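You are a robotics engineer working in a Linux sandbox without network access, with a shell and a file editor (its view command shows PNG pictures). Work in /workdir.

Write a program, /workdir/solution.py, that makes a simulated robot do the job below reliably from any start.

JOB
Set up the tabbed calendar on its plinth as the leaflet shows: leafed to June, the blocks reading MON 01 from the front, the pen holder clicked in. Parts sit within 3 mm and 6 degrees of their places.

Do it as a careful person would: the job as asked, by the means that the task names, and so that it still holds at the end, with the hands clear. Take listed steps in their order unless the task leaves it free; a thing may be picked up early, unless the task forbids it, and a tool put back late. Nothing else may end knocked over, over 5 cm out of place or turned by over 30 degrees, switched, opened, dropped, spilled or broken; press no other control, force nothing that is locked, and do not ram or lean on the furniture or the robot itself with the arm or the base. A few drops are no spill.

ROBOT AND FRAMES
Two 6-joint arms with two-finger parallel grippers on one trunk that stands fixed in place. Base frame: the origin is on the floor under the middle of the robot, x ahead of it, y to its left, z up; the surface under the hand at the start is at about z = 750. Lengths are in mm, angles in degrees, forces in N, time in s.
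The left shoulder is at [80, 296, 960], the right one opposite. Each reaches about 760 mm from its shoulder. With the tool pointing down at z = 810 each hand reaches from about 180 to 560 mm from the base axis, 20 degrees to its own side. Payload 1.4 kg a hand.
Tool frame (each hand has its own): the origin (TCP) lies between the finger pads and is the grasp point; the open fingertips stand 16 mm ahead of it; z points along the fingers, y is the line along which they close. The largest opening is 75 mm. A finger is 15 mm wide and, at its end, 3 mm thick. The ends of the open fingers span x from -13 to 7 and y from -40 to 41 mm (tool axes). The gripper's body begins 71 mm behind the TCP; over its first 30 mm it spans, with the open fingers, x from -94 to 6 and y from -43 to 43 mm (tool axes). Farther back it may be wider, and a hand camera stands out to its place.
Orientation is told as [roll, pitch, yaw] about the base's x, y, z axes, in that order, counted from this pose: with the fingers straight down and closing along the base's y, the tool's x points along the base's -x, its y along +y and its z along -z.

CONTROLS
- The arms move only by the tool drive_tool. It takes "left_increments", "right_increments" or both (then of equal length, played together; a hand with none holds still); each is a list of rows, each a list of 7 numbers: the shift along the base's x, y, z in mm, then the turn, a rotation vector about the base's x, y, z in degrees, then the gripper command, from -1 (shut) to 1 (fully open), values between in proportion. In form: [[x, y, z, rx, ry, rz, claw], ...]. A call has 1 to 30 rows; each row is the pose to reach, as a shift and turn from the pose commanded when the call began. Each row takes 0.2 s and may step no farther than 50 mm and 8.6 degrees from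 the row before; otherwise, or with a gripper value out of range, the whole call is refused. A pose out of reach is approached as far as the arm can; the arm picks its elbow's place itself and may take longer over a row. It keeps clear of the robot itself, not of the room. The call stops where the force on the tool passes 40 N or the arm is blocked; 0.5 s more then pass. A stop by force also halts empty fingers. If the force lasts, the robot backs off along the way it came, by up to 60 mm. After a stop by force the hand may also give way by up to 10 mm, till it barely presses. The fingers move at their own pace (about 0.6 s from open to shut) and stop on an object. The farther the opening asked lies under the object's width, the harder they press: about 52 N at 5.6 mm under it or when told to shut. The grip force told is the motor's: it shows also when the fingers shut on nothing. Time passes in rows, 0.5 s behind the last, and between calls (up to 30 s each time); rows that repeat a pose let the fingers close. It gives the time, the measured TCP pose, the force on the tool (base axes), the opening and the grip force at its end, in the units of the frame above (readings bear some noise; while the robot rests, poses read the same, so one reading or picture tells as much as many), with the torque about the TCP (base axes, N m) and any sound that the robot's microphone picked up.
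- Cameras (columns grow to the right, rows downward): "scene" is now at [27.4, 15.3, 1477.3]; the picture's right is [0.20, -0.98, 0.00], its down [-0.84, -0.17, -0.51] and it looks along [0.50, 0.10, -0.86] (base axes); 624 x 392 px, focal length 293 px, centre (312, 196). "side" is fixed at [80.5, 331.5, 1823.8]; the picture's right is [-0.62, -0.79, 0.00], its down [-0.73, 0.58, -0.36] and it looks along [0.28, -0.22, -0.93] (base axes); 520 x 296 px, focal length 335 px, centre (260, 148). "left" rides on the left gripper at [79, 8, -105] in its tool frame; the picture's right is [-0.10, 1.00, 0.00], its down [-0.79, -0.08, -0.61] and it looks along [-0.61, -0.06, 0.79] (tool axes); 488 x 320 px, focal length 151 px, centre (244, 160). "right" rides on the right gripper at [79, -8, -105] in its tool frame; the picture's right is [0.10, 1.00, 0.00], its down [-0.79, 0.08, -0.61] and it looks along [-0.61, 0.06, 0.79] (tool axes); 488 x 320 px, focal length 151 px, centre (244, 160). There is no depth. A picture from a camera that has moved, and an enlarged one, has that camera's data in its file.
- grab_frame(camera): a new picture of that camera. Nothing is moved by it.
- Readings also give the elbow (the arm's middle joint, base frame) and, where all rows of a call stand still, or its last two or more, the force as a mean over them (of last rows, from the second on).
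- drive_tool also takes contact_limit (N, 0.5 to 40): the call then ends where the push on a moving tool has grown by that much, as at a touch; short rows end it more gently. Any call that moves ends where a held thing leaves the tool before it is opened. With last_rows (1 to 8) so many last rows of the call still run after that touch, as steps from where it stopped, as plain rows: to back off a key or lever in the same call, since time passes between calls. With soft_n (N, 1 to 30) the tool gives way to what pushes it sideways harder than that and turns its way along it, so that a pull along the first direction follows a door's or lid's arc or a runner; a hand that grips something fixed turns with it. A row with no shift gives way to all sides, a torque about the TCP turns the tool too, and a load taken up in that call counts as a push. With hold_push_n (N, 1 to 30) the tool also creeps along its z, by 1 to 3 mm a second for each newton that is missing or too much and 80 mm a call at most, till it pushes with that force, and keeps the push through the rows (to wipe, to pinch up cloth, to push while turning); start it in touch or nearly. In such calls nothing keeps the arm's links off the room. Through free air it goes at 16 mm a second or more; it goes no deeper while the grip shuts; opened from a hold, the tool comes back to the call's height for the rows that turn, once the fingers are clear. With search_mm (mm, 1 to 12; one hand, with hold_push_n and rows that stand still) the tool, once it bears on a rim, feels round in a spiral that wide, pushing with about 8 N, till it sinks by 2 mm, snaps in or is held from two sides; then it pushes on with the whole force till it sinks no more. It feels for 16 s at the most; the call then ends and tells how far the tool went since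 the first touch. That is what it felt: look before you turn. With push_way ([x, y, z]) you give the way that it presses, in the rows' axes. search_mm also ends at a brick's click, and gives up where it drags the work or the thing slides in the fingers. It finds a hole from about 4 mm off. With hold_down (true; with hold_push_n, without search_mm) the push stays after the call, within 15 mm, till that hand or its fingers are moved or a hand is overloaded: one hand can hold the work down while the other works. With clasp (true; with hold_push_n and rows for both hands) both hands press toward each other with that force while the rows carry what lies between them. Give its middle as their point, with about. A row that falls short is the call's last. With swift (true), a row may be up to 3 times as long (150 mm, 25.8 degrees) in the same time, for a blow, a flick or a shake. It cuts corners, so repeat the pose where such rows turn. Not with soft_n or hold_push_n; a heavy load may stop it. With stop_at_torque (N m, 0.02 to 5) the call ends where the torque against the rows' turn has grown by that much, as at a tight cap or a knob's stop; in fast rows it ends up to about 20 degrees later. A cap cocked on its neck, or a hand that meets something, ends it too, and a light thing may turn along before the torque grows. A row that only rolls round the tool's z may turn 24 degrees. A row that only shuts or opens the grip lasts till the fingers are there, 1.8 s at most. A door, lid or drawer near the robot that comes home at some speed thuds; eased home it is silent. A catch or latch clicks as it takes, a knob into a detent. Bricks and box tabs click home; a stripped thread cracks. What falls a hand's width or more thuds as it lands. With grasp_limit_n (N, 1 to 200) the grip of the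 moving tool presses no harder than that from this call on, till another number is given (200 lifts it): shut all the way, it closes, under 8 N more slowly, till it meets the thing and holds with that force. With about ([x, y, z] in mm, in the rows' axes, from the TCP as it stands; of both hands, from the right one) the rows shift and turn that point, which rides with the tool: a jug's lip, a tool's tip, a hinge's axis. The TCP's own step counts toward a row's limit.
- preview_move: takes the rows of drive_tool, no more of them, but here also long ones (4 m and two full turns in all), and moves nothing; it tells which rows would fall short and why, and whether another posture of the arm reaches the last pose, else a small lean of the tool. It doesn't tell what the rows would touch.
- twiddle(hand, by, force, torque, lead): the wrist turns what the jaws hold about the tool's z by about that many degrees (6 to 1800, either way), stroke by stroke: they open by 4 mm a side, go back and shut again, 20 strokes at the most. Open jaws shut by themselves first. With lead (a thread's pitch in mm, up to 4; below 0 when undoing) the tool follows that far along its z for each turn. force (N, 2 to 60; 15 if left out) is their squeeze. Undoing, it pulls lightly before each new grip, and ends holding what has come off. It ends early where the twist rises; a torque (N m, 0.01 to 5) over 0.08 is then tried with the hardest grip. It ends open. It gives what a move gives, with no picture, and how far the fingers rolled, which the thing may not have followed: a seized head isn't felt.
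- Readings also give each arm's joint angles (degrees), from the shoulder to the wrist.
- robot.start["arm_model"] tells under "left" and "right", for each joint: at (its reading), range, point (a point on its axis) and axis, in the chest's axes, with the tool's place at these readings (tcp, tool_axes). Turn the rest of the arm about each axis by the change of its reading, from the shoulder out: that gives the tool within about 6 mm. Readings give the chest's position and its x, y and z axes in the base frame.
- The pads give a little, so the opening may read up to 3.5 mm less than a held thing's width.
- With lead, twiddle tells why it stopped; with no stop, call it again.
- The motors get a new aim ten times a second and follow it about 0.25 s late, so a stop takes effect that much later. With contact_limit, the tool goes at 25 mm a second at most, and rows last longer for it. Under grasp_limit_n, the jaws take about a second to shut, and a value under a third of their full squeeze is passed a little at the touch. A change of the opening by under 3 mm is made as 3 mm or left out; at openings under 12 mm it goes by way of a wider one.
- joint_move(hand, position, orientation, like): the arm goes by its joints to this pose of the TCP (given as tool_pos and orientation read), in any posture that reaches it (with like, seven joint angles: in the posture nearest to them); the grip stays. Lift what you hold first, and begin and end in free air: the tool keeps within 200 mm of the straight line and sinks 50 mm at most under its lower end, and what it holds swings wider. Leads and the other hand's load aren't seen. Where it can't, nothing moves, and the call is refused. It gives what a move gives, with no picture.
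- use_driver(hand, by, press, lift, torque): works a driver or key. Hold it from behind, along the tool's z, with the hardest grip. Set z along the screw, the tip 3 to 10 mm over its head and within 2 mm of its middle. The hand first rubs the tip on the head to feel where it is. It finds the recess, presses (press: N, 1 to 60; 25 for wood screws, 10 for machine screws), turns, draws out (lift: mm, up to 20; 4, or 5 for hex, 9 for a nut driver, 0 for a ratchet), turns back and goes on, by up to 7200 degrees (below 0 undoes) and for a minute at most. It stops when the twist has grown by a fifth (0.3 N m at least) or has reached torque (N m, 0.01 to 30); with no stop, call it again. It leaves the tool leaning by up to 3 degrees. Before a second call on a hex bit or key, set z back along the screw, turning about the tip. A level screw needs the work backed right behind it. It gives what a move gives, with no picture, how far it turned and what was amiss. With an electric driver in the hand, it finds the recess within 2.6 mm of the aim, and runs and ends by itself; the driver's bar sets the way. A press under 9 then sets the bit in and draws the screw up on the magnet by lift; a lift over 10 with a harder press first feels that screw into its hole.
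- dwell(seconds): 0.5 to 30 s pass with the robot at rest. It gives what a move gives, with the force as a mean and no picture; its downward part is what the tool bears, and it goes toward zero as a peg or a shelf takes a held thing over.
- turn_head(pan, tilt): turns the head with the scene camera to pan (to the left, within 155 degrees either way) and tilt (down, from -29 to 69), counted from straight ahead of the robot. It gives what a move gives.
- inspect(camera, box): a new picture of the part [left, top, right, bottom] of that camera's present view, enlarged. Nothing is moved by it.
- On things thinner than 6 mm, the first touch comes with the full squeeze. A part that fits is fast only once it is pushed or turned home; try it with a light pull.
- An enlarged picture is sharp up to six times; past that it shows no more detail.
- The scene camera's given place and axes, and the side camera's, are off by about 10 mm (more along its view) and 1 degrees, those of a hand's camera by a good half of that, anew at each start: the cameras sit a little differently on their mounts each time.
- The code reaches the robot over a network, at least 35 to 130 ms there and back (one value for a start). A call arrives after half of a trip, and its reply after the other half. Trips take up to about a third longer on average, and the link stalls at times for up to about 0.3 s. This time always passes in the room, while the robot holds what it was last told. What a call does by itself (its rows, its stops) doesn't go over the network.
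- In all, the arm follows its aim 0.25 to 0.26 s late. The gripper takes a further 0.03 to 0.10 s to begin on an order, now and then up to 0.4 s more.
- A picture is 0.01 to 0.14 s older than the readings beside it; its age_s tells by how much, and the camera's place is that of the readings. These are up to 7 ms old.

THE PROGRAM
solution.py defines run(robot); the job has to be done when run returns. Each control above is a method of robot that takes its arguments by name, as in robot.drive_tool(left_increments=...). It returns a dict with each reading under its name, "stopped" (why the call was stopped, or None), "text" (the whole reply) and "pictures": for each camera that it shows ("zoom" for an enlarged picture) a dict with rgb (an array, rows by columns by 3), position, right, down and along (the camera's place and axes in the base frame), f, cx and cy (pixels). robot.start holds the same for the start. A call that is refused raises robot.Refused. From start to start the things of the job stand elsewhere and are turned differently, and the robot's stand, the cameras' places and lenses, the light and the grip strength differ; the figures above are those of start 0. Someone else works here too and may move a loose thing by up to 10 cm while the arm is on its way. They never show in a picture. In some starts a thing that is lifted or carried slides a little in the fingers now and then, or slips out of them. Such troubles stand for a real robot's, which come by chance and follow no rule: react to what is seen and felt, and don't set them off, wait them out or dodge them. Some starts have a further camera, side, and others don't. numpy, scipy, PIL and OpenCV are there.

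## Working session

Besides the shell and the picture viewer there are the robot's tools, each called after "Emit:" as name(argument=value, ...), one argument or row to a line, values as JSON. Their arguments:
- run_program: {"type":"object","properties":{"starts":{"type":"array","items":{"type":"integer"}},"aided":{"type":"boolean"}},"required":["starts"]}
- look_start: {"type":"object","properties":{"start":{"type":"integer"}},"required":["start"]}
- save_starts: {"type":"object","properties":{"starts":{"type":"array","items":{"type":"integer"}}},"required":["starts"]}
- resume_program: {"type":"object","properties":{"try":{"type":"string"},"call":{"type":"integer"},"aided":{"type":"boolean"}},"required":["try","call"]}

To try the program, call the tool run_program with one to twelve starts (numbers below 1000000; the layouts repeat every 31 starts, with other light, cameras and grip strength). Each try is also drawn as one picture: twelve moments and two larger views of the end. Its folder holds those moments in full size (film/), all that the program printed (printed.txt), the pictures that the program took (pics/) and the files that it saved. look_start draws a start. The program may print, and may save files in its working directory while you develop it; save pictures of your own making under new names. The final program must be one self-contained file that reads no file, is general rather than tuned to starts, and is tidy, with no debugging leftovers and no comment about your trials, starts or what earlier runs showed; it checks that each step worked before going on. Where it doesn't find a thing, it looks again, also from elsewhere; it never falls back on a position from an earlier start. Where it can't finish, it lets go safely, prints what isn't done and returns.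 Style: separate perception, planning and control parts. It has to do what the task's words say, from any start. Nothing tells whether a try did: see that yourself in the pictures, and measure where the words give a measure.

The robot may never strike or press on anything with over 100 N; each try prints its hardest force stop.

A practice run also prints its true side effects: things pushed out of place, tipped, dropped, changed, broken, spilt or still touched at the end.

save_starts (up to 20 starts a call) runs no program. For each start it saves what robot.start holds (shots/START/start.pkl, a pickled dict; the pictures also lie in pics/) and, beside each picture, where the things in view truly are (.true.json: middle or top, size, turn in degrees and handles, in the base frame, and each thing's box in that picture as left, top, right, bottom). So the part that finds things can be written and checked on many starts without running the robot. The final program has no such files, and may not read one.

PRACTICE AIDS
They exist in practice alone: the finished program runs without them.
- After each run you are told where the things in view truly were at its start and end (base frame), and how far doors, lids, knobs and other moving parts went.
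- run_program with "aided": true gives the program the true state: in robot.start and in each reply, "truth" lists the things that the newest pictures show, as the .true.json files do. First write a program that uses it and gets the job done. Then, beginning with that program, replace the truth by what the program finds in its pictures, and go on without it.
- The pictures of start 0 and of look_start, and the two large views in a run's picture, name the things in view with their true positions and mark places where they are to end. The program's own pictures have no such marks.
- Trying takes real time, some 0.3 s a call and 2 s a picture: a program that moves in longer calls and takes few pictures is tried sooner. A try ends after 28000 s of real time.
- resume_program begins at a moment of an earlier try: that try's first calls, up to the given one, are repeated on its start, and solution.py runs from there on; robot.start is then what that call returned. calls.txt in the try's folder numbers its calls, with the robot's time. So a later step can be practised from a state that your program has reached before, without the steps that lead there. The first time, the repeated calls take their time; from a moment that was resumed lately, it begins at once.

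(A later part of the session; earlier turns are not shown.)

```bash
cd /workdir && cat src/parts.py src/room.py
```

```text
from vision import *
# ======================================================================
# The parts: their sizes, and edge models of them
# ======================================================================
PAD_TOP = 755.0
PLINTH_TOP = 773.0

# Plinth frame: origin in the middle of its top, x to its right, y to its back.
PLINTH_LOW, PLINTH_HIGH = np.array([-162.5, -90, -18]), np.array([162.5, 90, 0])
PLINTH_CORNERS = box_corners(PLINTH_LOW, PLINTH_HIGH)
RECESS_DEPTH = 5.0
GROOVES = np.array([[-17.6, -8.1, 0], [-17.6, 72.0, 0]])
GROOVE_SIZE = np.array([268.8, 11.6])
POCKETS = {"weekday": np.array([-79.6, -62.4, 0]), "white": np.array([-22.7, -62.4, 0]),
           "red": np.array([18.3, -62.4, 0])}
HOLE = np.array([134.1, -53.4, 0])

# Block frames: origin in the middle, z up; the weekday block reads MON from -y.
BLOCK_SIZES = {"weekday": np.array([62.0, 30, 30]), "white": np.full(3, 30.0), "red": np.full(3, 30.0)}

# Calendar frame: origin in the middle of the ring axis, x to the right, y from foot to rings,
# z out of the front page.
HALF_WIDTH, FOOT, PAGE_FOOT = 109.0, -171.4, -138.5
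TAB_END, TAB_PITCH, TAB_HEIGHT = 133.0, 21.43, 20.1
EAR_END, EAR_TOP = 128.5, -144.5
FRONT_FACE, BACK_FACE = -1.8, -7.0
HINGE, SPREAD = np.array([0, -8, -4.4]), 27.7
CALENDAR_BOX = ([-TAB_END, FOOT, BACK_FACE], [TAB_END, 7, 5])
BACK_BOARD_BOX = ([-TAB_END, FOOT - HINGE[1], -8], [TAB_END, 0, 1])
BACK_BOARD = offset(*HINGE) @ pose(rx(SPREAD))
STANDING = offset(*GROOVES[0] - [0, 0.2, RECESS_DEPTH]) @ pose(rx(90 - SPREAD / 2)) @ offset(0, -FOOT, 3)
TENT_CORNERS = np.r_[box_corners(*CALENDAR_BOX), transform(BACK_BOARD, box_corners(*BACK_BOARD_BOX))]
JUNE = 5
TAB_COLOURS = np.array([[48, 98, 175], [118, 68, 160], [52, 142, 92],
                        [205, 168, 42], [215, 105, 52], [178, 48, 55]], float)

# Holder, pen and rack frames: origin in the middle of the underside, z up.
SHAPES = {"plinth": [(PLINTH_LOW, PLINTH_HIGH)], "calendar": [CALENDAR_BOX],
          "riser": [([-80, -140, -45], [80, -25, BACK_FACE - 1])],
          "rack": [([-55, -25, 0], [55, 25, 34])],
          "holder": [([-12, -12, 0], [12, 12, 14]), ([-9, -9, 14], [9, 9, 56])],
          "pen": [([-5, -5, 0], [5, 5, 134])],
          **{name: [(-size / 2, size / 2)] for name, size in BLOCK_SIZES.items()}}

RACK_PLACES = {"holder": offset(-28, 0, 24), "pen": offset(30, 0, 5)}
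SUNK_LENGTHS = {("holder", "rack"): 10, ("holder", "plinth"): 10, ("pen", "rack"): 36, ("pen", "plinth"): 50}
ROD_PLAY = {("holder", "rack"): (1, 1, 0.7, 0.7, 0.7, 0.1), ("holder", "plinth"): (0.5, 0.5, 3, 3, 3, 0.1),
            ("pen", "rack"): (1, 1, 0.7, 2, 2, 0.1), ("pen", "plinth"): (1, 1, 4, 4, 4, 0.1)}

# Where the loose parts are to end, in the plinth's frame.
SEATS = {**{name: offset(*pocket + 9.3 * Z) for name, pocket in POCKETS.items()},
         "holder": offset(*HOLE - 10 * Z), "pen": offset(*HOLE + 6 * Z)}

PAD_LOW, PAD_HIGH = np.array([-430.0, -160, -5]), np.array([430.0, 160, 0])
PATCHES = {"pad": Patch([0, 0, 0], [860, 320], [-0.135, -0.045, -0.55], [0.06, 0.07, 0.3]),
           "plinth": Patch([0, 0, 0], [325, 180], [0.23, -0.15, -0.7], [0.08, 0.09, 0.35]),
           "calendar": Patch([0, -155, 0], [218, 33], [-0.35, 0.45, -0.8], [0.14, 0.14, 0.3]),
           "rack": Patch([0, 0, 26], [110, 54], [0.19, -0.34, -0.45], [0.08, 0.1, 0.35]),
           "weekday": Patch([0, 0, 7], [62, 36], [-0.045, 0.06, -1.35], [0.06, 0.06, 0.35]),
           "white": Patch([0, 0, 15], [28, 28], [-0.03, 0.045, 0.25], [0.05, 0.05, 0.14]),
           "red": Patch([0, 0, 8], [32, 32], [0.9, 0, -0.8], [0.25, 0.15, 0.4])}

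WOOD_TINT = unit([1, -1, 0])
BOARD_TINT = unit([-1, -0.2, 1.2])


def chroma(colour):
    return unit(colour - np.mean(colour, -1, keepdims=True))


def add_recess(edges, centre, size):
    """The rim of a rectangular recess, and the foot of each wall that can be seen."""
    corners = centre + np.array([[-1, -1, 0], [1, -1, 0], [1, 1, 0], [-1, 1, 0]]) * np.r_[size, 0] / 2
    for k, wall in enumerate((Y, -X, -Y, X)):
        a, b = corners[k], corners[(k + 1) % 4]
        sunk = 2.2 * wall - 4.7 * Z
        edges.line(a, b, (Z, wall), wall - Z, DARKER, trim=1.5)
        edges.line(a, b, (Z, -wall), wall, DARKER, trim=1.5)
        edges.line(a + sunk, b + sunk, (wall - 0.15 * Z, (size[1 - k % 2] - 2) * Z - 5 * wall), Z, DARKER, trim=2.5)


def plinth_edges(piece):
    edges = Edges(piece).box(PLINTH_LOW, PLINTH_HIGH, WOOD_TINT, crease=DARKER)
    for groove in GROOVES:
        add_recess(edges, groove, GROOVE_SIZE)
    for name, pocket in POCKETS.items():
        add_recess(edges, pocket, BLOCK_SIZES[name][:2] + [3.5, 4.2])
    return edges.add(Edges().ring(-0.8, 5.5, DARKER, count=10), offset(*HOLE))


def page_height(month, y):
    return 1 + (3.7 - 0.42 * month) * y / PAGE_FOOT


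def tab_corners(month):
    """The corners of a month's tab (January is 0) while its leaf lies on the front board."""
    side = 1 - 2 * (month % 2)
    low = PAGE_FOOT + month // 2 * TAB_PITCH
    corners = np.array([[HALF_WIDTH, low, 0], [TAB_END, low, 0],
                        [TAB_END, low + TAB_HEIGHT, 0], [HALF_WIDTH, low + TAB_HEIGHT, 0]]) * [side, 1, 1]
    corners[:, 2] = page_height(month, corners[:, 1])
    return corners


def calendar_edges(first_month=0):
    """The front of the calendar, with the leaves from this month on."""
    edges = Edges(15)
    span = np.array([-X, X]) * HALF_WIDTH
    edges.line(*span + [0, FOOT, FRONT_FACE], (Z, Y), Y, BOARD_TINT)
    edges.line(*span + [0, FOOT, FRONT_FACE], (Z, -Y), Y, BOARD_TINT)
    if first_month == 0:
        edges.rim(span + Z, Z, -Y, LIGHTER)
        edges.rim(span + [0, -74.7, 3.0], Z, Y, LIGHTER)
        edges.rim([[-100, -99.6, 3.7], [-3, -99.6, 3.7]], Z, -Y, LIGHTER)
        edges.rim([[1, -86.0, 3.3], [105, -86.0, 3.3]], Z, -Y, LIGHTER)
    for month in range(first_month, 12):
        corners = tab_corners(month)
        for k in range(4):
            a, b = corners[k], corners[(k + 1) % 4]
            edges.rim([a, b], Z, unit(corners.mean(0) - (a + b) / 2), chroma(TAB_COLOURS[month % 6]))
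    return edges


def tab_square(month):
    corners = tab_corners(month)
    return pose(rx(-1.5), corners.mean(0) + np.sign(corners[0, 0]) * X)


def printed_calendar(view, frame, month):
    """The calendar's front at this month, with the print that a view shows of its tabs and its page."""
    tabs = [tab_square(each) for each in range(month, 12)]
    page = [pose(rx(-1.5), [x, y, page_height(month, y)]) for x in range(-96, 97, 16) for y in range(-126, -15, 15)]
    squares = np.array(tabs + page)
    patterns = flat_pictures(view, frame @ squares, Prints.HALF)
    grain = [cv2.cornerMinEigenVal(pattern.mean(-1), 13)[Prints.HALF, Prints.HALF] for pattern in patterns[len(tabs):]]
    chosen = [*range(len(tabs)), *len(tabs) + np.argsort(grain)[-45:]]
    model = calendar_edges(month)
    model.prints = Prints(squares[chosen], [patterns[k] for k in chosen])
    return model


def tab_shows(view, prints, frame, month):
    """Whether a month's tab, with its colour and its name, lies in front."""
    tab = prints[month:month + 1]
    likeness = max((found[2] for found in tab.matches(view, frame, 2)), default=0)
    colour = flat_pictures(view, frame @ tab.squares, Prints.HALF)[0].mean((0, 1))
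    return likeness > 0.6 and chroma(colour) @ chroma(tab.patterns[0].mean((0, 1))) > 0.85


# Letters as strokes between the points of a 9 x 9 grid. A face is given by its turn from the
# block's top, its text, the height and middle of that text, and each letter's middle and width.
STROKES = {"0": "30 11 04 17 38 58 77 84 71 50 30", "1": "06 48 40,00 80", "2": "06 17 38 58 77 86 75 22 00 80",
           "3": "07 38 58 87 86 54 34,54 83 81 50 30 01", "5": "78 18 04 35 55 84 82 71 50 30 01",
           "7": "08 88 87 54 30", "M": "00 08 18 40 78 88 80", "N": "00 08 80 88", "T": "08 88,48 40",
           "U": "08 03 11 30 50 71 83 88", "E": "88 08 00 80,04 74", "W": "08 20 48 60 88",
           "D": "00 08 48 77 84 71 40 00", "O": "30 11 04 17 38 58 77 84 71 50 30"}
SIDES = [rz(90 * k) @ rx(90) for k in range(4)]
FACES = {"weekday": [(SIDES[0], "MON", 13.6, 2.0, [(-14.7, 13.5), (0.7, 13.7), (15.6, 11.7)]),
                     (np.eye(3), "TUE", 15.6, 2.4, [(-15.4, 13.2), (-0.6, 13.0), (15.1, 12.5)]),
                     (SIDES[2], "WED", 13.6, 2.0, [(-13.7, 18.5), (1.9, 10.7), (14.9, 11.0)])],
         **{name: [(side, digit, 17.0, 2.2, [(0, 12)]) for side, digit in zip(SIDES, digits)]
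            for name, digits in (("white", "0123"), ("red", "1257"))}}
BLOCK_COLOURS = {"weekday": np.array([30.0, 30, 32]), "white": np.array([210.0, 208, 200]), "red": np.array([170.0, 40, 42])}
BLOCK_TINTS = {"weekday": DARKER, "white": PLAIN, "red": chroma(BLOCK_COLOURS["red"])}


def block_lettering(name):
    ink = np.full(3, 25.0 if name == "white" else 210.0) - BLOCK_COLOURS[name]
    squares, patterns = [], []
    for rotation, text, height, level, places in FACES[name]:
        face = np.zeros((8 * 31, 8 * 63), np.float32)
        for letter, (middle, width) in zip(text, places):
            for stroke in STROKES[letter].split(","):
                points = np.array([[int(x), int(y)] for x, y in stroke.split()]) / 8 - 0.5
                points = points * [width - 3, height - 3] + [31.5 + middle, 15.5 + level]
                cv2.polylines(face, [np.int32(8 * points)], False, 1, 24)
        face = cv2.GaussianBlur(cv2.resize(face, (63, 31), interpolation=cv2.INTER_AREA), (0, 0), 0.8)
        for x in (round(middle) for middle, _ in places):
            squares.append(pose(rotation) @ offset(x, 2, 15))
            patterns.append(np.float32(face[8:27, 22 + x:41 + x, None] * ink))
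    return Prints(squares, patterns)


def block_symmetries(name):
    """The turns that leave a block's outline as it is; no turn comes first."""
    turns = sorted(Rotation.create_group("O").as_matrix().round(), key=np.trace, reverse=True)
    return [pose(each) for each in turns if np.allclose(np.abs(each) @ BLOCK_SIZES[name], BLOCK_SIZES[name])]


def locate_block(view, name, guess, doubt, floor):
    """Fits a block's outline above the height floor, and reads from its lettering which way it lies.

    Gives the fit, and how strongly the lettering speaks for it: 0.2 is a clear reading.
    """
    lettering = BLOCK_LETTERING[name]
    frame = locate(view, EDGES[name].above(guess, floor), guess, doubt).frame
    scores = [sum(max(likeness - 0.55, -0.25) * min(facing / 0.3, 1)
                  for _, _, likeness, facing in lettering.matches(view, frame @ each, 1))
              for each in BLOCK_SYMMETRIES[name]]
    best = int(np.argmax(scores)) if max(scores) > scores[0] + 0.1 and max(scores) > 0.1 else 0
    guess, frame = (each @ BLOCK_SYMMETRIES[name][best] for each in (guess, frame))
    sources = [(view, EDGES[name].above(guess, floor)), (view, lettering)]
    return fit_pose(sources, guess, doubt, (1.5, 1), frame), scores[best]


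def holder_edges():
    edges = Edges(8).tube(16, 54, 9.1, PLAIN).ring(55.6, 9.1, PLAIN).ring(53, 6.0, DARKER, count=12)
    return edges.ring(12, 12, PLAIN, facing=X + 0.3 * Z)


def pen_edges():
    edges = Edges(10).tube(12, 59, 4.8, DARKER).tube(66, 126, 5, DARKER).ring(134, 3.3, DARKER, facing=Z - X, count=8)
    for height, side in ((60, Z), (65, -Z)):
        edges.ring(height, 5.1, unit([1, 0.7, 0]), facing=X, side=side, count=12)
    return edges


# Tool frame. The outline of the finger on the +y side, with y counted from its pad.
FINGER_INNER = np.array([[-10.3, 0.8, 13.8], [-18.0, 0.8, 5.8], [-24.5, 0.8, -3.2],
                         [-31.6, 0.8, -15.2], [-39.3, 0.8, -27.2], [-43.0, 0.8, -33.2]])
FINGER_OUTER = np.array([[4.4, 2.5, 14.8], [4.4, 4.0, 6.8], [4.3, 5.9, -3.2], [4.6, 7.5, -13.2],
                         [4.9, 11.5, -23.2], [4.8, 15.8, -33.2], [4.7, 20.1, -43.2]])
FINGER_HULL = np.array([[5, 0, 16], [-11, 0, 16], [5, 3, 16], [5, 8, -13], [5, 28, -60],
                        [5, 0, -60], [-25, 0, -3], [-60, 0, -58], [-60, 28, -60]], float)
FINGERTIP = np.array([-3.0, 0, 16])


def finger_points(points, side, opening):
    return (points + [0, opening / 2, 0]) * [1, side, 1]


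def finger_edges(opening):
    edges = Edges(6)
    for side in (1, -1):
        edges.rim(finger_points(FINGER_INNER, side, opening), [3, 0, -4], side * Y, DARKER, trim=0.3)
        edges.rim(finger_points(FINGER_OUTER, side, opening), [3, 0, -4], -side * Y, DARKER, trim=0.3)
    return edges


EDGES = {"plinth": plinth_edges(14), "calendar": calendar_edges(0), "holder": holder_edges(), "pen": pen_edges(),
         "rack": Edges(10).box(*SHAPES["rack"][0], unit([1, 0.3, -1.2]), crease=DARKER),
         **{name: Edges(6).box(0.3 - size / 2, size / 2 - 0.3, BLOCK_TINTS[name]) for name, size in BLOCK_SIZES.items()}}
FINE_PLINTH_EDGES = plinth_edges(7)
BLOCK_LETTERING = {name: block_lettering(name) for name in BLOCK_SIZES}
BLOCK_SYMMETRIES = {name: block_symmetries(name) for name in BLOCK_SIZES}
PAD_EDGES = Edges(25).box(PAD_LOW, PAD_HIGH, unit([-1, -0.7, -0.9]), crease=DARKER)
from eyes import *
# ======================================================================
# Planning: what stands in the way, and routes round it
# ======================================================================
FINGER_SECTIONS = ((15, -10, 3), (6, -18, 4), (-3, -25, 6), (-14, -32, 8), (-25, -39, 12),
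                   (-36, -47, 17), (-48, -62, 22))


def surface_balls(low, high, spacing):
    """Points on the faces of a box, as balls without a radius."""
    low, high = np.array(low, float), np.array(high, float)
    axes = [np.linspace(a, b, int(np.ceil((b - a) / spacing)) + 1) for a, b in zip(low, high)]
    points = np.array(list(itertools.product(*axes)))
    points = points[((points == low) | (points == high)).any(1)]
    return np.c_[points, np.zeros(len(points))]


def rod_balls(a, b, radius, count):
    return np.c_[np.linspace(a, b, count), np.full(count, radius)]


def moved_balls(frame, balls):
    return np.c_[transform(frame, balls[:, :3]), balls[:, 3]]


def gap_between(some, others):
    return (cdist(some[:, :3], others[:, :3]) - some[:, 3:] - others[:, 3]).min()


FINGER_BALLS = np.concatenate([surface_balls([low, 0, z], [5, thick, z], 14) for z, low, thick in FINGER_SECTIONS])
PALM_BALLS = np.r_[surface_balls([-94, -43, -101], [6, 43, -60], 15),
                   rod_balls([-44, 0, -110], [-44, 0, -190], 31, 5)]


class Room:
    """Named groups of boxes that an arm has to keep clear of."""

    def __init__(self):
        self.groups = {}

    def add(self, name, frame, *boxes):
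        self.groups.setdefault(name, []).extend(
            (frame @ offset(*np.add(low, high) / 2), np.subtract(high, low) / 2) for low, high in boxes)

    def put(self, name, frame, *boxes):
        self.remove(name)
        self.add(name, frame, *boxes)

    def remove(self, *names):
        for name in names:
            self.groups.pop(name, None)

    def gaps(self, balls, ignore=()):
        """For each group, how near these balls (x, y, z, radius) come to it."""
        gaps = {}
        for name, boxes in self.groups.items():
            for frame, half in boxes if name not in ignore else ():
                beyond = np.abs((balls[:, :3] - frame[:3, 3]) @ frame[:3, :3]) - half
                apart = np.sqrt(np.square(np.maximum(beyond, 0)).sum(1)) + np.minimum(beyond.max(1), 0)
                gaps[name] = min(gaps.get(name, np.inf), (apart - balls[:, 3]).min())
        return gaps


TRUNK = Room()
TRUNK.put("robot", np.eye(4), ([-200, -433, 791], [170, 433, 855]), ([-100, -50, 0], [50, 50, 1600]),
          ([7, 247, 850], [113, 353, 1003]), ([7, -353, 850], [113, -247, 1003]))


class Pilot:
    """Plans one arm's moves so that it, and what it holds, keep clear of the room and the other arm."""

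    def __init__(self, hand, camera, room):
        self.hand, self.camera, self.room = hand, camera, room
        self.other = None
        self.load = np.zeros((0, 4))
        self.chance = np.random.default_rng(0)

    def tool_balls(self, opening):
        eye = place_of(self.camera.mount)
        finger = FINGER_BALLS + [0, opening / 2, 0, 0]
        return np.r_[self.load, finger, finger * [1, -1, 1, 1], PALM_BALLS,
                     rod_balls([-15, 0, -125], eye, 9, 8), [[*eye, 19]] * 3]

    def arm_balls(self, joints):
        """The tool's pose, and balls that cover the arm down to its wrist."""
        tool, points, axes = self.hand.chain.links(joints + self.hand.offsets[:6])
        elbow, wrist, heel = points[2], points[3], transform(tool, [-44, 0, -166])
        outward = unit(points[4] - heel)
        balls = np.r_[rod_balls(points[1], elbow, 45, 5), rod_balls(elbow, wrist, 44, 7),
                      rod_balls(wrist, wrist + 70 * outward, 36, 3), rod_balls(heel, heel + 72 * outward, 34, 4)]
        shift = self.hand.offsets[6:]
        return shifted(tool, shift), balls + [*shift, 0]

    def gaps(self, joints, opening=None, ignore=()):
        tool, arm = self.arm_balls(joints)
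        fingers = self.tool_balls(self.hand.opening if opening is None else opening)
        balls = np.r_[moved_balls(tool, fingers), arm[5:]]
        gaps = self.room.gaps(balls, ignore)
        gaps.update(TRUNK.gaps(moved_balls(self.hand.chain.forward(joints) @ inverse(tool), balls)))
        gaps["upper arm"] = gap_between(arm[:5], balls[:len(fingers)]) - 8
        if "other arm" not in ignore:
            gaps["other arm"] = gap_between(self.other.balls(), balls[::-3]) - 10
        return gaps

    def balls(self):
        """A rough cover of the whole arm as it stands."""
        tool, arm = self.arm_balls(self.hand.joints)
        return np.r_[arm, moved_balls(tool, self.tool_balls(self.hand.opening)[::-4])]

    def clearance(self, joints, opening=None, ignore=()):
        return min(self.gaps(joints, opening, ignore).values())

    def merit(self, poses, opening=None, ignore=(), spare=12.0, gap=15.0):
        """How well the arm can take these poses: 1 with all the joint range and room asked for, under 0 if not."""
        joints, worst = None, 1.0
        for goal in poses:
            joints = self.hand.joints_for(goal, joints)
            if joints is None:
                return -9.0
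            worst = min(worst, (self.hand.chain.room(joints) - 3) / spare,
                        (self.clearance(joints, opening, ignore) - 2) / gap)
            if worst < 0:
                break
        return worst

    def best(self, options, poses_of=lambda goal: [goal], **terms):
        """The first of the options with full merit, else the one with the most; None if none will do."""
        chosen, most = None, 0.0
        for option in options:
            merit = self.merit(poses_of(option), **terms)
            if merit > most:
                chosen, most = option, merit
            if most >= 1:
                break
        return chosen

    def viewpoint(self, target, eyes):
        """A free pose with the camera at one of these places, and the target just clear of the fingers."""
        options = []
        for eye in eyes:
            cameras = [pose(axes_from(target - eye, 0.01 * X - Z) @ rz(roll) @ rx(-26), eye) for roll in range(0, 360, 15)]
            options += sorted((camera @ inverse(self.camera.mount) for camera in cameras), key=self.hand.room_at)[:-7:-1]
        return self.best(options, spare=15, gap=28)

    def stretch_is_clear(self, start, end, needs, ignore):
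        """Whether a straight joint move keeps a gap that grows from what is needed at its ends."""
        count = int(np.abs(end - start).max() / 3) + 2
        for share in sorted(np.linspace(0, 1, count + 1)[1:-1], key=lambda each: abs(each - 0.5)):
            need = min(needs[0] + 2 * share * count, needs[1] + 2 * (1 - share) * count, 22)
            if self.clearance(start + (end - start) * share, ignore=ignore) < need:
                return False
        return True

    def route(self, goal, ignore=()):
        """Joint angles to pass through on a free way to this pose, or None."""
        start = self.hand.joints
        end = self.hand.joints_for(goal, start)
        if end is None:
            return None
        first, last = (min(self.clearance(joints, ignore=ignore), 22) - 4 for joints in (start, end))
        if self.stretch_is_clear(start, end, (first, last), ignore):
            return [end]
        for stops in self.detours(start, end):
            knots, needs = [start, *stops, end], [first] + [22] * len(stops) + [last]
            if all(self.clearance(stop, ignore=ignore) > 22 for stop in stops) \
                    and all(self.stretch_is_clear(*knots[k:k + 2], needs[k:k + 2], ignore) for k in range(len(stops) + 1)):
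                return knots[1:]
        return None

    def detours(self, start, end):
        """Lists of stops between two postures, the shorter ways first."""
        chain = self.hand.chain
        for size in np.linspace(0.2, 1.2, 11):
            for count in (1, 2) * 12:
                stops = []
                for share in [self.chance.uniform(0.1, 1)] if count == 1 else [0.1, self.chance.uniform(0.85, 1)]:
                    joints = start + (end - start) * share
                    tool = chain.forward(joints)
                    away = size * (self.chance.normal([-50, 0, 140], 60) - 60 * tool[:3, 2])
                    stops.append(chain.within_range(chain.solve(shifted(tool, away), joints)[0], 6))
                yield stops

    def go(self, goal, pace=1.0, ignore=()):
        """Takes the hand to this pose through free air. Tells whether it got there."""
        stops = None if goal is None else self.route(goal, ignore)
        return stops is not None and self.hand.follow(self.hand.path_over(stops, pace))
```

```bash
cd /workdir && cat src/vision.py; cat solution.py; ls dev; cat dev/lab3.py
```

```text
from geometry import *
# ======================================================================
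# Perception, general part: pictures, and fitting models of parts to them
# ======================================================================
PLAIN = np.zeros(3)
LIGHTER = np.ones(3) / np.sqrt(3)
DARKER = -LIGHTER


class View:
    """A picture together with the camera that took it."""

    def __init__(self, picture, camera):
        self.rgb = np.asarray(picture["rgb"], np.float32)[..., :3]
        self.size = np.array(self.rgb.shape[1::-1])
        self.focal = picture["f"]
        self.centre = np.array([picture["cx"], picture["cy"]])
        self.camera = camera
        self.smooth = cv2.GaussianBlur(self.rgb, (0, 0), 0.7)
        self.free = np.ones(self.rgb.shape[:2], np.uint8)

    @property
    def eye(self):
        return self.camera[:3, 3]

    def project(self, points):
        local = (np.asarray(points, float) - self.eye) @ self.camera[:3, :3]
        return local[..., :2] / np.maximum(local[..., 2:], 1.0) * self.focal + self.centre

    def rays(self, pixels):
        flat = (np.asarray(pixels, float) - self.centre) / self.focal
        return np.concatenate([flat, np.ones_like(flat[..., :1])], -1) @ self.camera[:3, :3].T

    def on_level(self, pixels, height):
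        rays = self.rays(pixels)
        return self.eye + rays * (height - self.eye[2]) / np.minimum(rays[..., 2:], -1e-3)

    def scale_at(self, point):
        """Pixels per mm at this point."""
        return self.focal / max((point - self.eye) @ self.camera[:3, 2], 20.0)

    def read(self, image, pixels):
        """The image's values at any array of pixel places."""
        flat = np.clip(pixels, -9, 9999).reshape(-1, 2).astype(np.float32) - 0.5
        padded = np.pad(flat, ((0, 512 - len(flat) % 512), (0, 0))).reshape(-1, 512, 2)
        values = cv2.remap(image, padded, None, cv2.INTER_LINEAR, borderMode=cv2.BORDER_REPLICATE)
        values = values.reshape(-1, *image.shape[2:])[:len(flat)]
        return values.reshape(*pixels.shape[:-1], *image.shape[2:])

    def colours(self, points):
        return self.read(self.smooth, self.project(points))

    def shows(self, pixels, border=2):
        inside = ((pixels > border) & (pixels < self.size - border)).all(-1)
        return inside & (self.read(self.free, pixels) > 0)

    def hide(self, points, margin=3):
        """Marks the outline of a convex body as blocking the view."""
        hull = cv2.convexHull(np.clip(self.project(points), -9999, 9999).astype(np.int32))
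        cv2.fillConvexPoly(self.free, hull, 0)
        cv2.polylines(self.free, [hull], True, 0, 2 * int(margin) + 1)


class Edges:
    """The edges of a part, in its own frame, cut into short straight pieces.

    A piece shows while the camera lies ahead of both of its two facings. It is looked for as
    a rise of its tint (a colour mix) in the direction of its side, or as any change of colour
    if its tint is PLAIN.
    """

    def __init__(self, piece=10.0):
        self.piece = piece
        self.table = np.zeros((0, 6, 3))
        self.prints = None

    @property
    def ends(self):
        return self.table[:, :2]

    def line(self, a, b, facings, side, tint, trim=0.8):
        a, b = np.array(a, float), np.array(b, float)
        along = unit(b - a)
        count = max(1, round(length(b - a) / self.piece + 0.01))
        knots = np.linspace(a + trim * along, b - trim * along, count + 1)
        rest = np.tile(np.array([*unit(facings), side, tint], float), (count, 1, 1))
        self.table = np.r_[self.table, np.concatenate([knots[:-1, None], knots[1:, None], rest], 1)]
        return self

    def rim(self, points, normal, inward, tint, trim=0.8):
        """The border of a flat face with this normal."""
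            self.line(a, b, (normal, normal), inward, tint, trim)
        return self

    def box(self, low, high, tint, crease=PLAIN):
        """A box, whose outline has this tint; crease is that of a side as against the top."""
        bounds = np.array([low, high], float)
        for axis in range(3):
            i, j = sorted({0, 1, 2} - {axis})
            for side_i, side_j in itertools.product((0, 1), repeat=2):
                ends = bounds.copy()
                ends[:, i], ends[:, j] = bounds[side_i, i], bounds[side_j, j]
                first, second = np.eye(3)[[i, j]] * [[2 * side_i - 1], [2 * side_j - 1]]
                self.line(*ends, (first, -second), -second, tint)
                self.line(*ends, (-first, second), -first, tint)
                self.line(*ends, (first, second), -second, crease if j == 2 else PLAIN)
        return self

    def ring(self, height, radius, tint, facing=Z, side=-X, count=16):
        """A circle round the z axis; facing and side are given where it crosses the x axis."""
        half = radius * np.tan(np.pi / count)
        for k in range(count):
            rotation = rz(360 * k / count)
            a, b = (rotation @ [radius * np.cos(np.pi / count) ** 0.3, y, height] for y in (-half, half))
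            self.line(a, b, [rotation @ facing] * 2, rotation @ side, tint, trim=0)
        return self

    def tube(self, low, high, radius, tint):
        """The outline of a cylinder round the z axis."""
        for angle, way in itertools.product(range(0, 360, 15), (12, -12)):
            a, b = (rz(angle) @ [radius, 0, z] for z in (low, high))
            self.line(a, b, (rz(angle + way) @ X, -rz(angle - way) @ X), -rz(angle) @ X, tint)
        return self

    def add(self, other, frame):
        table = other.table.copy()
        table[:, :5] = table[:, :5] @ frame[:3, :3].T
        table[:, :2] += frame[:3, 3]
        self.table = np.r_[self.table, table]
        return self

    def above(self, frame, height):
        """The pieces that lie above this height when the part has this pose."""
        edges = Edges(self.piece)
        edges.table = self.table[transform(frame, self.ends.mean(1))[:, 2] > height]
        return edges

    def seen_from(self, eye):
        """The ends, sides and tints of the pieces that show from this place."""
        facing = (self.table[:, 2:4] * unit(eye - self.ends.mean(1))[:, None]).sum(-1)
        shown = self.table[facing.min(1) > 0.02]
        return shown[:, :2], shown[:, 4], shown[:, 5]


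def edge_pieces(view, model, frame):
    """Where the model's visible pieces lie: ends in space and in the picture, normals, tints."""
    ends, sides, tints = model.seen_from(transform(inverse(frame), view.eye))
    ends, sides = transform(frame, ends), sides @ frame[:3, :3].T
    pixels = view.project(ends)
    along = pixels[:, 1] - pixels[:, 0]
    normals = unit(along[:, ::-1] * [1, -1])
    toward = view.project(ends.mean(1) + sides) - view.project(ends.mean(1))
    normals *= np.where((normals * toward).sum(-1) < 0, -1, 1)[:, None]
    keep = view.shows(pixels).all(1) & (np.linalg.norm(along, axis=-1) > 1.5)
    return ends[keep], pixels[keep], normals[keep], tints[keep]


def edge_strength(rise, level, tints):
    """How much like the wanted edge each colour step is, for its brightness."""
    tinted = np.abs(tints).sum(-1) > 0
    strength = np.where(tinted, np.maximum((rise * tints).sum(-1), 0), np.linalg.norm(rise, axis=-1))
    return strength, strength / (level + 25)


def find_edges(view, model, frame, reach):
    """For each visible piece, the edge found within reach (mm) to its sides.

    Gives the pieces' middles, the pixels found, the edges' normals and their clearness (0 to 1).
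    """
    ends, pixels, normals, tints = edge_pieces(view, model, frame)
    middles = ends.mean(1)
    if not len(ends):
        return middles, pixels[:, 0], normals, np.zeros(0)
    depth = np.maximum((middles - view.eye) @ view.camera[:3, 2], 20)
    span = np.clip(reach * view.focal / depth, 2.0, 70.0)
    steps = np.arange(-int(span.max()) - 3, int(span.max()) + 3.1, 0.5)
    share = np.linspace(0.08, 0.92, 6)[None, :, None]
    base = pixels[:, :1] * (1 - share) + pixels[:, 1:] * share
    probes = base[:, :, None] + steps[:, None] * normals[:, None, None]
    profile = view.read(view.smooth, probes).mean(1)
    rise = profile[:, 4:] - profile[:, :-4]
    steps = steps[2:-2]
    strength, contrast = edge_strength(rise, profile[:, 2:-2].mean(-1), tints[:, None])
    peaks = np.zeros_like(strength, bool)
    peaks[:, 1:-1] = (strength[:, 1:-1] >= strength[:, :-2]) & (strength[:, 1:-1] > strength[:, 2:])
    peaks &= (np.abs(steps) <= span[:, None]) & view.shows(probes[:, 2, 2:-2])
    clear = contrast / (contrast + 0.15) * peaks
    best = np.clip((clear * np.exp(-0.7 * (steps / span[:, None]) ** 2)).argmax(1), 1, len(steps) - 2)
    rows = np.arange(len(best))
    before, at, after = (strength[rows, best + k] for k in (-1, 0, 1))
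    fraction = np.clip(0.5 * (after - before) / np.maximum(2 * at - before - after, 1e-6), -0.5, 0.5)
    found = view.project(middles) + (steps[best] + 0.5 * fraction)[:, None] * normals
    return middles, found, normals, np.clip((clear[rows, best] - 0.15) / 0.4, 0, 1)


def flat_pictures(view, squares, half):
    """The squares (frames, z outward) as seen from straight above, a pixel to a mm."""
    grid = np.arange(-half - 0.25, half + 0.3, 0.5)
    flat = np.stack(np.meshgrid(grid, grid), -1)
    points = np.einsum("nij,yxj->nyxi", squares[:, :3, :2], flat) + squares[:, None, None, :3, 3]
    fine = view.colours(points)
    return [cv2.GaussianBlur(cv2.resize(each, None, fx=0.5, fy=0.5, interpolation=cv2.INTER_AREA), (0, 0), 0.6)
            for each in fine]


def peak_of(scores):
    """The place of the highest score, counted from the middle, or None if it lies on the border."""
    row, column = np.unravel_index(scores.argmax(), scores.shape)
    if not (0 < row < len(scores) - 1 and 0 < column < len(scores) - 1):
        return None
    lines = np.array([scores[row, column - 1:column + 2], scores[row - 1:row + 2, column]])
    fraction = 0.5 * (lines @ [-1, 0, 1]) / np.maximum(lines @ [-1, 2, -1], 1e-6)
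    return np.array([column, row]) + fraction - (len(scores) - 1) / 2


class Prints:
    """Small pictures of what is printed on a part, each with its square's frame in the part's frame."""

    HALF = 9

    def __init__(self, squares, patterns):
        self.squares, self.patterns = np.array(squares), patterns

    def __getitem__(self, span):
        return Prints(self.squares[span], self.patterns[span])

    def matches(self, view, frame, reach):
        """For each square in view: its number, the pixel where it was found, its likeness, and how squarely it shows."""
        squares = frame @ self.squares
        corners = np.array([transform(square, box_corners([-self.HALF, -self.HALF, 0], [self.HALF, self.HALF, 0]))
                            for square in squares])
        facing = (unit(view.eye - squares[:, :3, 3]) * squares[:, :3, 2]).sum(-1)
        shown = np.flatnonzero((facing > 0.1) & view.shows(view.project(corners)).all(1))
        for k, picture in zip(shown, flat_pictures(view, squares[shown], self.HALF + int(reach) + 2)):
            scores = cv2.matchTemplate(picture, self.patterns[k], cv2.TM_CCOEFF_NORMED)
            peak = peak_of(scores)
            place = transform(squares[k], [0, 0, 0] if peak is None else [*peak, 0])
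            yield k, view.project(place), 0.0 if peak is None else float(scores.max()), facing[k]


def find_prints(view, prints, frame, reach):
    """As find_edges, with each square as two edges: one across the picture, one down it."""
    found = list(prints.matches(view, frame, reach)) * 2
    middles = transform(frame, prints.squares[[each[0] for each in found], :3, 3])
    likeness = np.array([each[2] for each in found])
    return (middles, np.array([each[1] for each in found]).reshape(-1, 2),
            np.repeat(np.eye(2), len(found) // 2, 0), np.clip((likeness - 0.45) / 0.3, 0, 1))


class Fit:
    """A fitted pose, the share and the number of pieces that lie on edges, and its spread."""

    def __init__(self, frame, support, count, spread):
        self.frame, self.support, self.count, self.spread = frame, support, count, spread


def fit_pose(sources, guess, doubt, reaches, start):
    """Moves a part from its guessed pose onto what is found of it. A source is a view and a model.

    doubt tells how far the guess may be off: three shifts and three turns, in the outer axes.
    """
    prior = np.diag(1 / np.square(np.asarray(doubt, float)))
    frame = start
    normal, support, count = prior, 0.0, 0
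    for reach in reaches:
        found = [(find_prints if isinstance(model, Prints) else find_edges)(view, model, frame, reach)
                 for view, model in sources]
        local = [transform(inverse(frame), each[0]) for each in found]
        for _ in range(4):
            normal, pull, near = prior.copy(), prior @ difference(guess, frame), []
            for (view, _), points, (_, pixels, normals, clear) in zip(sources, local, found):
                points = transform(frame, points)
                depth = np.maximum((points - view.eye) @ view.camera[:3, 2], 20)
                at = view.project(points)
                lean = -((at - view.centre) * normals).sum(-1, keepdims=True) / view.focal
                slope = np.c_[normals, lean] @ view.camera[:3, :3].T * (view.focal / depth)[:, None]
                slope = np.c_[slope, np.radians(np.cross(points - frame[:3, 3], slope))]
                miss = ((pixels - at) * normals).sum(-1)
                noise = np.hypot(0.5, 0.15 * view.focal / depth)
                width = np.maximum(noise, 0.3 * reach * view.focal / depth)
                weight = clear / (1 + (miss / width) ** 2) ** 2 / noise ** 2
                normal += slope.T @ (slope * weight[:, None])
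                pull += slope.T @ (miss * weight)
                near.append((np.abs(miss) < 1.6 * noise) * np.minimum(2 * clear, 1))
            frame = nudged(frame, np.linalg.solve(normal, pull))
        near = np.concatenate(near)
        support, count = (float(near.mean()) if len(near) else 0.0), int(near.sum())
    return Fit(frame, support, count, np.sqrt(np.diag(np.linalg.inv(normal))))


def rank_poses(view, model, frames, blur):
    """A score for each of many similar poses: how well the model's edges lie on edges there."""
    frames = np.asarray(frames)
    ends, sides, tints = model.seen_from(transform(inverse(frames[0]), view.eye))
    if not len(ends):
        return np.zeros(len(frames))
    sigma = float(np.clip(blur * view.scale_at(transform(frames[0], ends.mean((0, 1)))), 0.7, 25))
    image = cv2.GaussianBlur(view.rgb, (0, 0), sigma)
    middles = ends.mean(1)
    points = np.concatenate([middles, middles + unit(ends[:, 1] - ends[:, 0]), middles + sides])
    pixels = view.project(points @ frames[:, :3, :3].transpose(0, 2, 1) + frames[:, None, :3, 3])
    centres, ahead, aside = np.split(pixels, 3, axis=1)
    normals = unit((ahead - centres)[..., ::-1] * [1, -1])
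    normals *= np.sign((normals * (aside - centres)).sum(-1, keepdims=True))
    inner, outer = (view.read(image, centres + side * 1.3 * sigma * normals) for side in (1, -1))
    _, contrast = edge_strength(inner - outer, (inner + outer).mean(-1) / 2, tints)
    return np.where(view.shows(centres), contrast / (contrast + 0.2), 0.15).mean(1)


def search_pose(view, model, guess, doubt, size, seed):
    """Narrows a cloud of poses round the guess down on those that suit the picture best."""
    chance = np.random.default_rng(seed)
    doubt = np.asarray(doubt, float)
    mean, spread = np.zeros(6), np.eye(6)
    lever = np.repeat([1.0, np.radians(size)], 3) * doubt
    for _ in range(8):
        draws = chance.multivariate_normal(mean, spread, 300)
        draws[0] = mean
        frames = np.tile(guess, (len(draws), 1, 1))
        frames[:, :3, :3] = turn(draws[:, 3:] * doubt[3:]) @ guess[:3, :3]
        frames[:, :3, 3] += draws[:, :3] * doubt[:3]
        across = np.linalg.eigvalsh(spread * np.outer(lever, lever))[-2]
        blur = np.clip(0.4 * np.sqrt(across), 0.02 * size, 0.08 * size + 1)
        scores = rank_poses(view, model, frames, blur) - 0.001 * (draws ** 2).sum(1)
        best = draws[np.argsort(-scores)[:20]]
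        mean, spread = best[:10].mean(0), 0.85 * np.cov(best.T) + 0.15 * spread
    return nudged(guess, mean * doubt)


def sweep_poses(view, model, guess, reach, yaws):
    """For each of these turns about the vertical, the best pose within reach (mm) of the guess; the best first."""
    steps = np.linspace(-reach, reach, 11)
    ranked = []
    for yaw in yaws:
        frames = [pose(rz(yaw) @ guess[:3, :3], place_of(guess) + [x, y, 0]) for x in steps for y in steps]
        scores = rank_poses(view, model, frames, 0.11 * reach)
        ranked.append((scores.max(), frames[scores.argmax()]))
    return [frame for _, frame in sorted(ranked, key=lambda each: -each[0])]


def locate(view, model, guess, doubt, enough=0.7):
    """The model's pose in one picture; searches widely if the nearest fit is not good enough."""
    def worth(fit):
        return fit.count * fit.support - 0.5 * np.square(difference(fit.frame, guess) / doubt).sum()

    def refined(start):
        if model.prints is None:
            return max((fit_pose([(view, model)], guess, doubt, reaches, start) for reaches in ((4, 2.5, 1.5, 1), (1.5, 1.5, 1))), key=worth)
        start = fit_pose([(view, model.prints)], guess, doubt, (18, 12, 6, 3), start).frame
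        return fit_pose([(view, model), (view, model.prints)], guess, doubt, (2, 1.5, 1), start)

    best = refined(guess)
    for seed in range(4):
        if best.support >= enough + 0.1 * (seed == 0):
            break
        best = max(best, refined(search_pose(view, model, guess, doubt, length(model.ends.std((0, 1))), seed)), key=worth)
    return best


def tones_of(colours, white):
    """Redness, blueness and brightness, as logarithms and as against this white."""
    logs = np.log((colours + 1) / white)
    return np.stack([logs[..., 0] - logs[..., 1], logs[..., 2] - logs[..., 1], logs.mean(-1)], -1)


class Patch:
    """A level rectangle of one tone by which a thing can be told, in the thing's frame."""

    STEP, PRINT = 3.0, 7
    GRID = np.stack(np.meshgrid(np.arange(120, 820, STEP), np.arange(-700, 800, STEP), [0], indexing="ij"), -1)[:, :, 0]

    def __init__(self, middle, size, tone, leeway):
        self.middle, self.size, self.tone, self.leeway = (np.array(each, float) for each in (middle, size, tone, leeway))

    def likeness(self, view, points, white):
        misfit = (tones_of(view.colours(points), white) - self.tone) / self.leeway
        likeness = np.float32(np.exp(-0.5 * np.square(misfit).sum(-1)) * view.shows(view.project(points)))
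        return cv2.morphologyEx(likeness, cv2.MORPH_CLOSE, np.ones((self.PRINT, self.PRINT)))

    def kernel(self, yaw):
        """Weights that add up the patch and take off a band round it."""
        steps = np.arange(-(half := int(length(self.size) / 2 / self.STEP) + 6), half + 1) * self.STEP
        local = np.stack(np.meshgrid(steps, steps, indexing="ij"), -1) @ rz(yaw)[:2, :2]
        beyond = (np.abs(local) - self.size / 2).max(-1)
        inner, band = beyond < 0, (beyond > 2) & (beyond < 14)
        return np.float32(inner / inner.sum() - 0.7 * band / band.sum())

    def spots(self, view, height, white, count, allowed=lambda points: True):
        """The likeliest poses of the patch, to half a turn, if its thing stands at this height where it is allowed."""
        points = self.GRID + (height + self.middle[2]) * Z
        likeness = self.likeness(view, points, white)
        yaws = np.arange(0, 180, np.clip(900 / self.size[0], 3, 30))
        scores = np.array([cv2.filter2D(likeness, -1, self.kernel(yaw), borderType=cv2.BORDER_CONSTANT) for yaw in yaws])
        best = scores.max(0) * allowed(points)
        for _ in range(count):
            at = np.unravel_index(best.argmax(), best.shape)
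            if best[at] < 0.04:
                return
            yield pose(rz(yaws[scores[:, at[0], at[1]].argmax()]), points[at])
            best[np.linalg.norm(points - points[at], axis=-1) < max(0.8 * self.size[1], 24)] = 0
import sys; sys.path.insert(0,'/workdir/dev')
from lab3 import *
__pycache__
base.py
crop.py
driver_blocks.py
driver_full.py
grips.py
kin.py
lab.py
lab2.py
lab3.py
mdl0.py
mock.py
off.py
offroom.py
offsurvey.py
util.py
import sys; sys.path.insert(0,'/workdir/src'); sys.path.insert(0,'/workdir/dev')
import pickle,os,time,traceback
import job as _job,cell as _cell,eyes as _eyes,vision as _vision,arms as _arms
from job import *
np.set_printoptions(precision=1,suppress=True,linewidth=200)
LOG=open('log.txt','a') if '/runs/' in os.getcwd() else sys.stdout
def log(*a,**k): print(*a,file=LOG,flush=True,**k)
def truth(link,name,k=0):
    t=[t for t in link.readings.get('truth',[]) if t['name']==name]
    return t[k] if len(t)>k else None
def tr(link,*names):
    for t in link.readings.get('truth',[]):
        if any(n in t['name'] for n in names): log('   T',t['name'],t['centre'],t.get('yaw',''),t.get('tilt',''),t.get('now',''))
def draw(view,pairs,scale=1.5):
    im=cv2.resize(view.rgb.astype(np.uint8)[:,:,::-1],None,fx=scale,fy=scale,interpolation=cv2.INTER_CUBIC)
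    for model,T in pairs:
        _,px,_,_=edge_pieces(view,model,T)
        for a,b in px: cv2.line(im,tuple(((a*scale-.5)*16).astype(int)),tuple(((b*scale-.5)*16).astype(int)),(0,255,0),1,cv2.LINE_AA,4)
    return im
_n=[0]
def snap(view,*pairs,tag='',**more):
    _n[0]+=1;cv2.imwrite(f'dbg_{_n[0]:03d}_{tag}.png',draw(view,pairs))
    pickle.dump(dict(rgb=view.rgb.astype(np.uint8),f=view.focal,cx=view.centre[0],cy=view.centre[1],camera=view.camera,free=view.free,**more),open(f'view_{_n[0]:03d}.pkl','wb'))
def load_view(path):
    d=pickle.load(open(path,'rb'));v=View(d,d['camera']);v.free=d['free'];return v,d
_locate=_vision.locate
def traced(view,model,guess,doubt,*a,**k):
    fit=_locate(view,model,guess,doubt,*a,**k);f=sys._getframe(1);who=f.f_code.co_name
    while who in('sight','locate_block'): f=f.f_back;who=f.f_code.co_name
    if 'name' in f.f_locals: who+='_'+str(f.f_locals['name'])
    snap(view,(model,fit.frame),tag=who,guess=guess,frame=fit.frame,doubt=doubt)
    log(f' [{_n[0]}]',who,round(fit.support,2),fit.count,difference(fit.frame,guess),'sp',fit.spread[:3]);return fit
if '/runs/' in os.getcwd():
    for m in list(sys.modules.values()):
        if getattr(m,'locate',None) is _locate: m.locate=traced
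    _send=Hand.send
    def send(s,aims,**o):
        r=_send(s,aims,**o)
        if s.halted: log('  HALT',s.name,s.halted,s.link.readings.get(s.halted,''),s.joints)
        return r
    Hand.send=send
def save(j,name):
    r=j.link.robot;j.link.robot=None;j.link.readings.pop('pictures',None);pickle.dump(j,open(name+'.pkl','wb'));j.link.robot=r
def load(robot,path):
    j=pickle.load(open(path,'rb'));j.link.robot=robot;j.link.readings.update(robot.start);return j
if '/runs/' in os.getcwd():
    TRACE=open('trace.txt','a');_call=Link.call
    def call(s,control,**a):
        r=_call(s,control,**a)
        if control not in('inspect','grab_frame'):
            h='left' if 'left_increments' in a else 'right';R=s.readings;f=sys._getframe(1);names=[]
            while f and len(names)<6:
                if f.f_code.co_name not in('send','follow','run','<module>'): names.append(f.f_code.co_name)
                if f.f_code.co_name=='run': break
                f=f.f_back
            print(s.robot._n-1,R['clock'],h[0],len(a.get(h+'_increments',[])),'/'.join(names[:3][::-1]),R[h+'_tool_pos'],R[h+'_orientation'],'w',R[h+'_gripper_width'],R[h+'_grip_force'],'F',R[h+'_force'],r.get('stopped') or '',r.get('heard',''),*[f'{k}:{r[k]}' for k in r if k not in s.robot.start and k not in('stopped','text','pictures','truth','heard') and 'allow' not in k and 'mean' not in k],file=TRACE,flush=True)
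        return r
    Link.call=call
    _settle=Hand.settle
    def settle(s,goal,point=None,*a,**k):
        r=_settle(s,goal,point,*a,**k);c=offset(*(FINGERTIP if point is None else point));print('   settled',r,difference(goal@c,s.pose@c),file=TRACE,flush=True);return r
    Hand.settle=settle
if '/runs/' in os.getcwd():
    JL=open('joints.txt','a');_send2=Hand.send
    def send2(s,aims,**o):
        q0=s.joints;r=_send2(s,aims,**o);q=s.joints;a=s.chain.solve(s.aim,q)[0];b=s.chain.solve(aims[-2],q)[0] if len(aims)>1 else q0
        print(s.link.robot._n-1,int(s.name=='left'),len(aims),int(r),round(s.opening,1),*np.r_[q0,q,a,b,s.leads.ravel()].round(3),file=JL,flush=True);return r
    Hand.send=send2

TRUE={'tabbed calendar':(-17.6,11.3,82.8),'weekday block':place_of(SEATS['weekday']),'pen holder':place_of(SEATS['holder'])+[0,0,28],'desk pen':place_of(SEATS['pen'])+[0,0,67]}
def true_state(j):
    T=j.link.readings.get('truth',[]);p=[t for t in T if t['name']=='calendar plinth'];out=[]
    if not p: return ''
    P=pose(rz(p[0]['yaw']),np.array(p[0]['centre'])+[0,0,9])
    for t in T:
        if t['name'] in TRUE or t['name']=='date cube':
            c=transform(inverse(P),t['centre']);d=min((c-g for g in([TRUE[t['name']]] if t['name'] in TRUE else[place_of(SEATS[k]) for k in('white','red')])),key=length)
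            if length(d)<40: out.append(f"{t['name'].split()[-1][:4]}{d} {wrap(t['yaw']-p[0]['yaw']):.0f}/{t.get('tilt',0):.0f}")
    return ' '.join(out)
if '/runs/' in os.getcwd():
    _ach=Job.achieve;_k=[0]
    def nm(f): return f.__name__ if hasattr(f,'__name__') else f.func.__name__+'_'+f.args[0]
    def ach(j,is_done,attempt,tries):
        def w(f,check):
            def g():
                try: r=f()
                except Trouble as e:
                    log('## TROUBLE',nm(f),e,'call',j.link.robot._n-1,'t',j.link.readings['clock'],[round(a.hand.opening,1) for a in j.arms])
                    for a in j.arms:
                        if not a.parked: snap(a.camera.look(),tag='trouble_'+a.name)
                    snap(j.survey.head.look(),tag='trouble_head',truth=j.link.readings.get('truth'));raise
                k=f.args[0] if hasattr(f,'args') else 'calendar' if 'plinth'==j.layout.bases.get('calendar') else None
                m=difference(j.layout.on_plinth(k),SEATS.get(k,STANDING)) if check and k else ''
                if check and k=='calendar': m=f"{-calendar_miss(j.layout.on_plinth(k))} m{j.survey.month}"
                log('##',nm(f),r,m,'call',j.link.robot._n-1,'t',j.link.readings['clock'],true_state(j) if check else '')
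                if check: save(j,f'state_{j.link.robot._n-1}')
                return r
            return g
        return _ach(j,w(is_done,1),w(attempt,0),tries)
    Job.achieve=ach
def resume(robot,path):
    j=load(robot,path);undone=j.do();j.withdraw();print(undone);return j
def true_of(j,name):
    T=j.link.readings.get('truth',[]);p=[t for t in T if t['name']=='calendar plinth']
    key={'weekday':'weekday block','holder':'pen holder','pen':'desk pen'}.get(name,'date cube')
    if not p: return None
    P=pose(rz(p[0]['yaw']),np.array(p[0]['centre'])+[0,0,9]);c=[(transform(inverse(P),t['centre']),t) for t in T if t['name']==key]
    if not c: return None
    c,t=min(c,key=lambda e:length((e[0]-place_of(SEATS[name]))[:2]));return c,wrap(t['yaw']-p[0]['yaw']),t.get('tilt',0)
if '/runs/' in os.getcwd():
    _bring=Job.bring
    def bring(j,move,near):
        base=_bring(j,move,near);t=true_of(j,move.name)
        if t and move.base=='plinth':
            b=inverse(base)@move.arm.hand.pose@inverse(j.grip);mid={'holder':28,'pen':67}.get(move.name,0)
            log('## hover',move.name,move.arm.name,'true-believed',t[0]-transform(b,[0,0,mid]),'tilt',t[2],round(tilt_of(b)),'toolz',(inverse(base)@move.arm.hand.pose)[:3,2],'grip',difference(j.grip,move.grip),'call',j.link.robot._n-1)
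            j.base_seen=base;save(j,f'hover_{j.link.robot._n-1}')
        return base
    Job.bring=bring
    _press=Hand.press
    def press(s,goal,force,rows=1):
        r=_press(s,goal,force,rows);j=sys._getframe(1).f_locals.get('self');t=isinstance(j,Job) and true_of(j,j.move.name)
        if t: print('   pressed',np.array(force),'off goal',difference(s.pose,goal),'true',t[0]-place_of(SEATS[j.move.name]),t[1:],file=TRACE,flush=True)
        return r
    Hand.press=press
```

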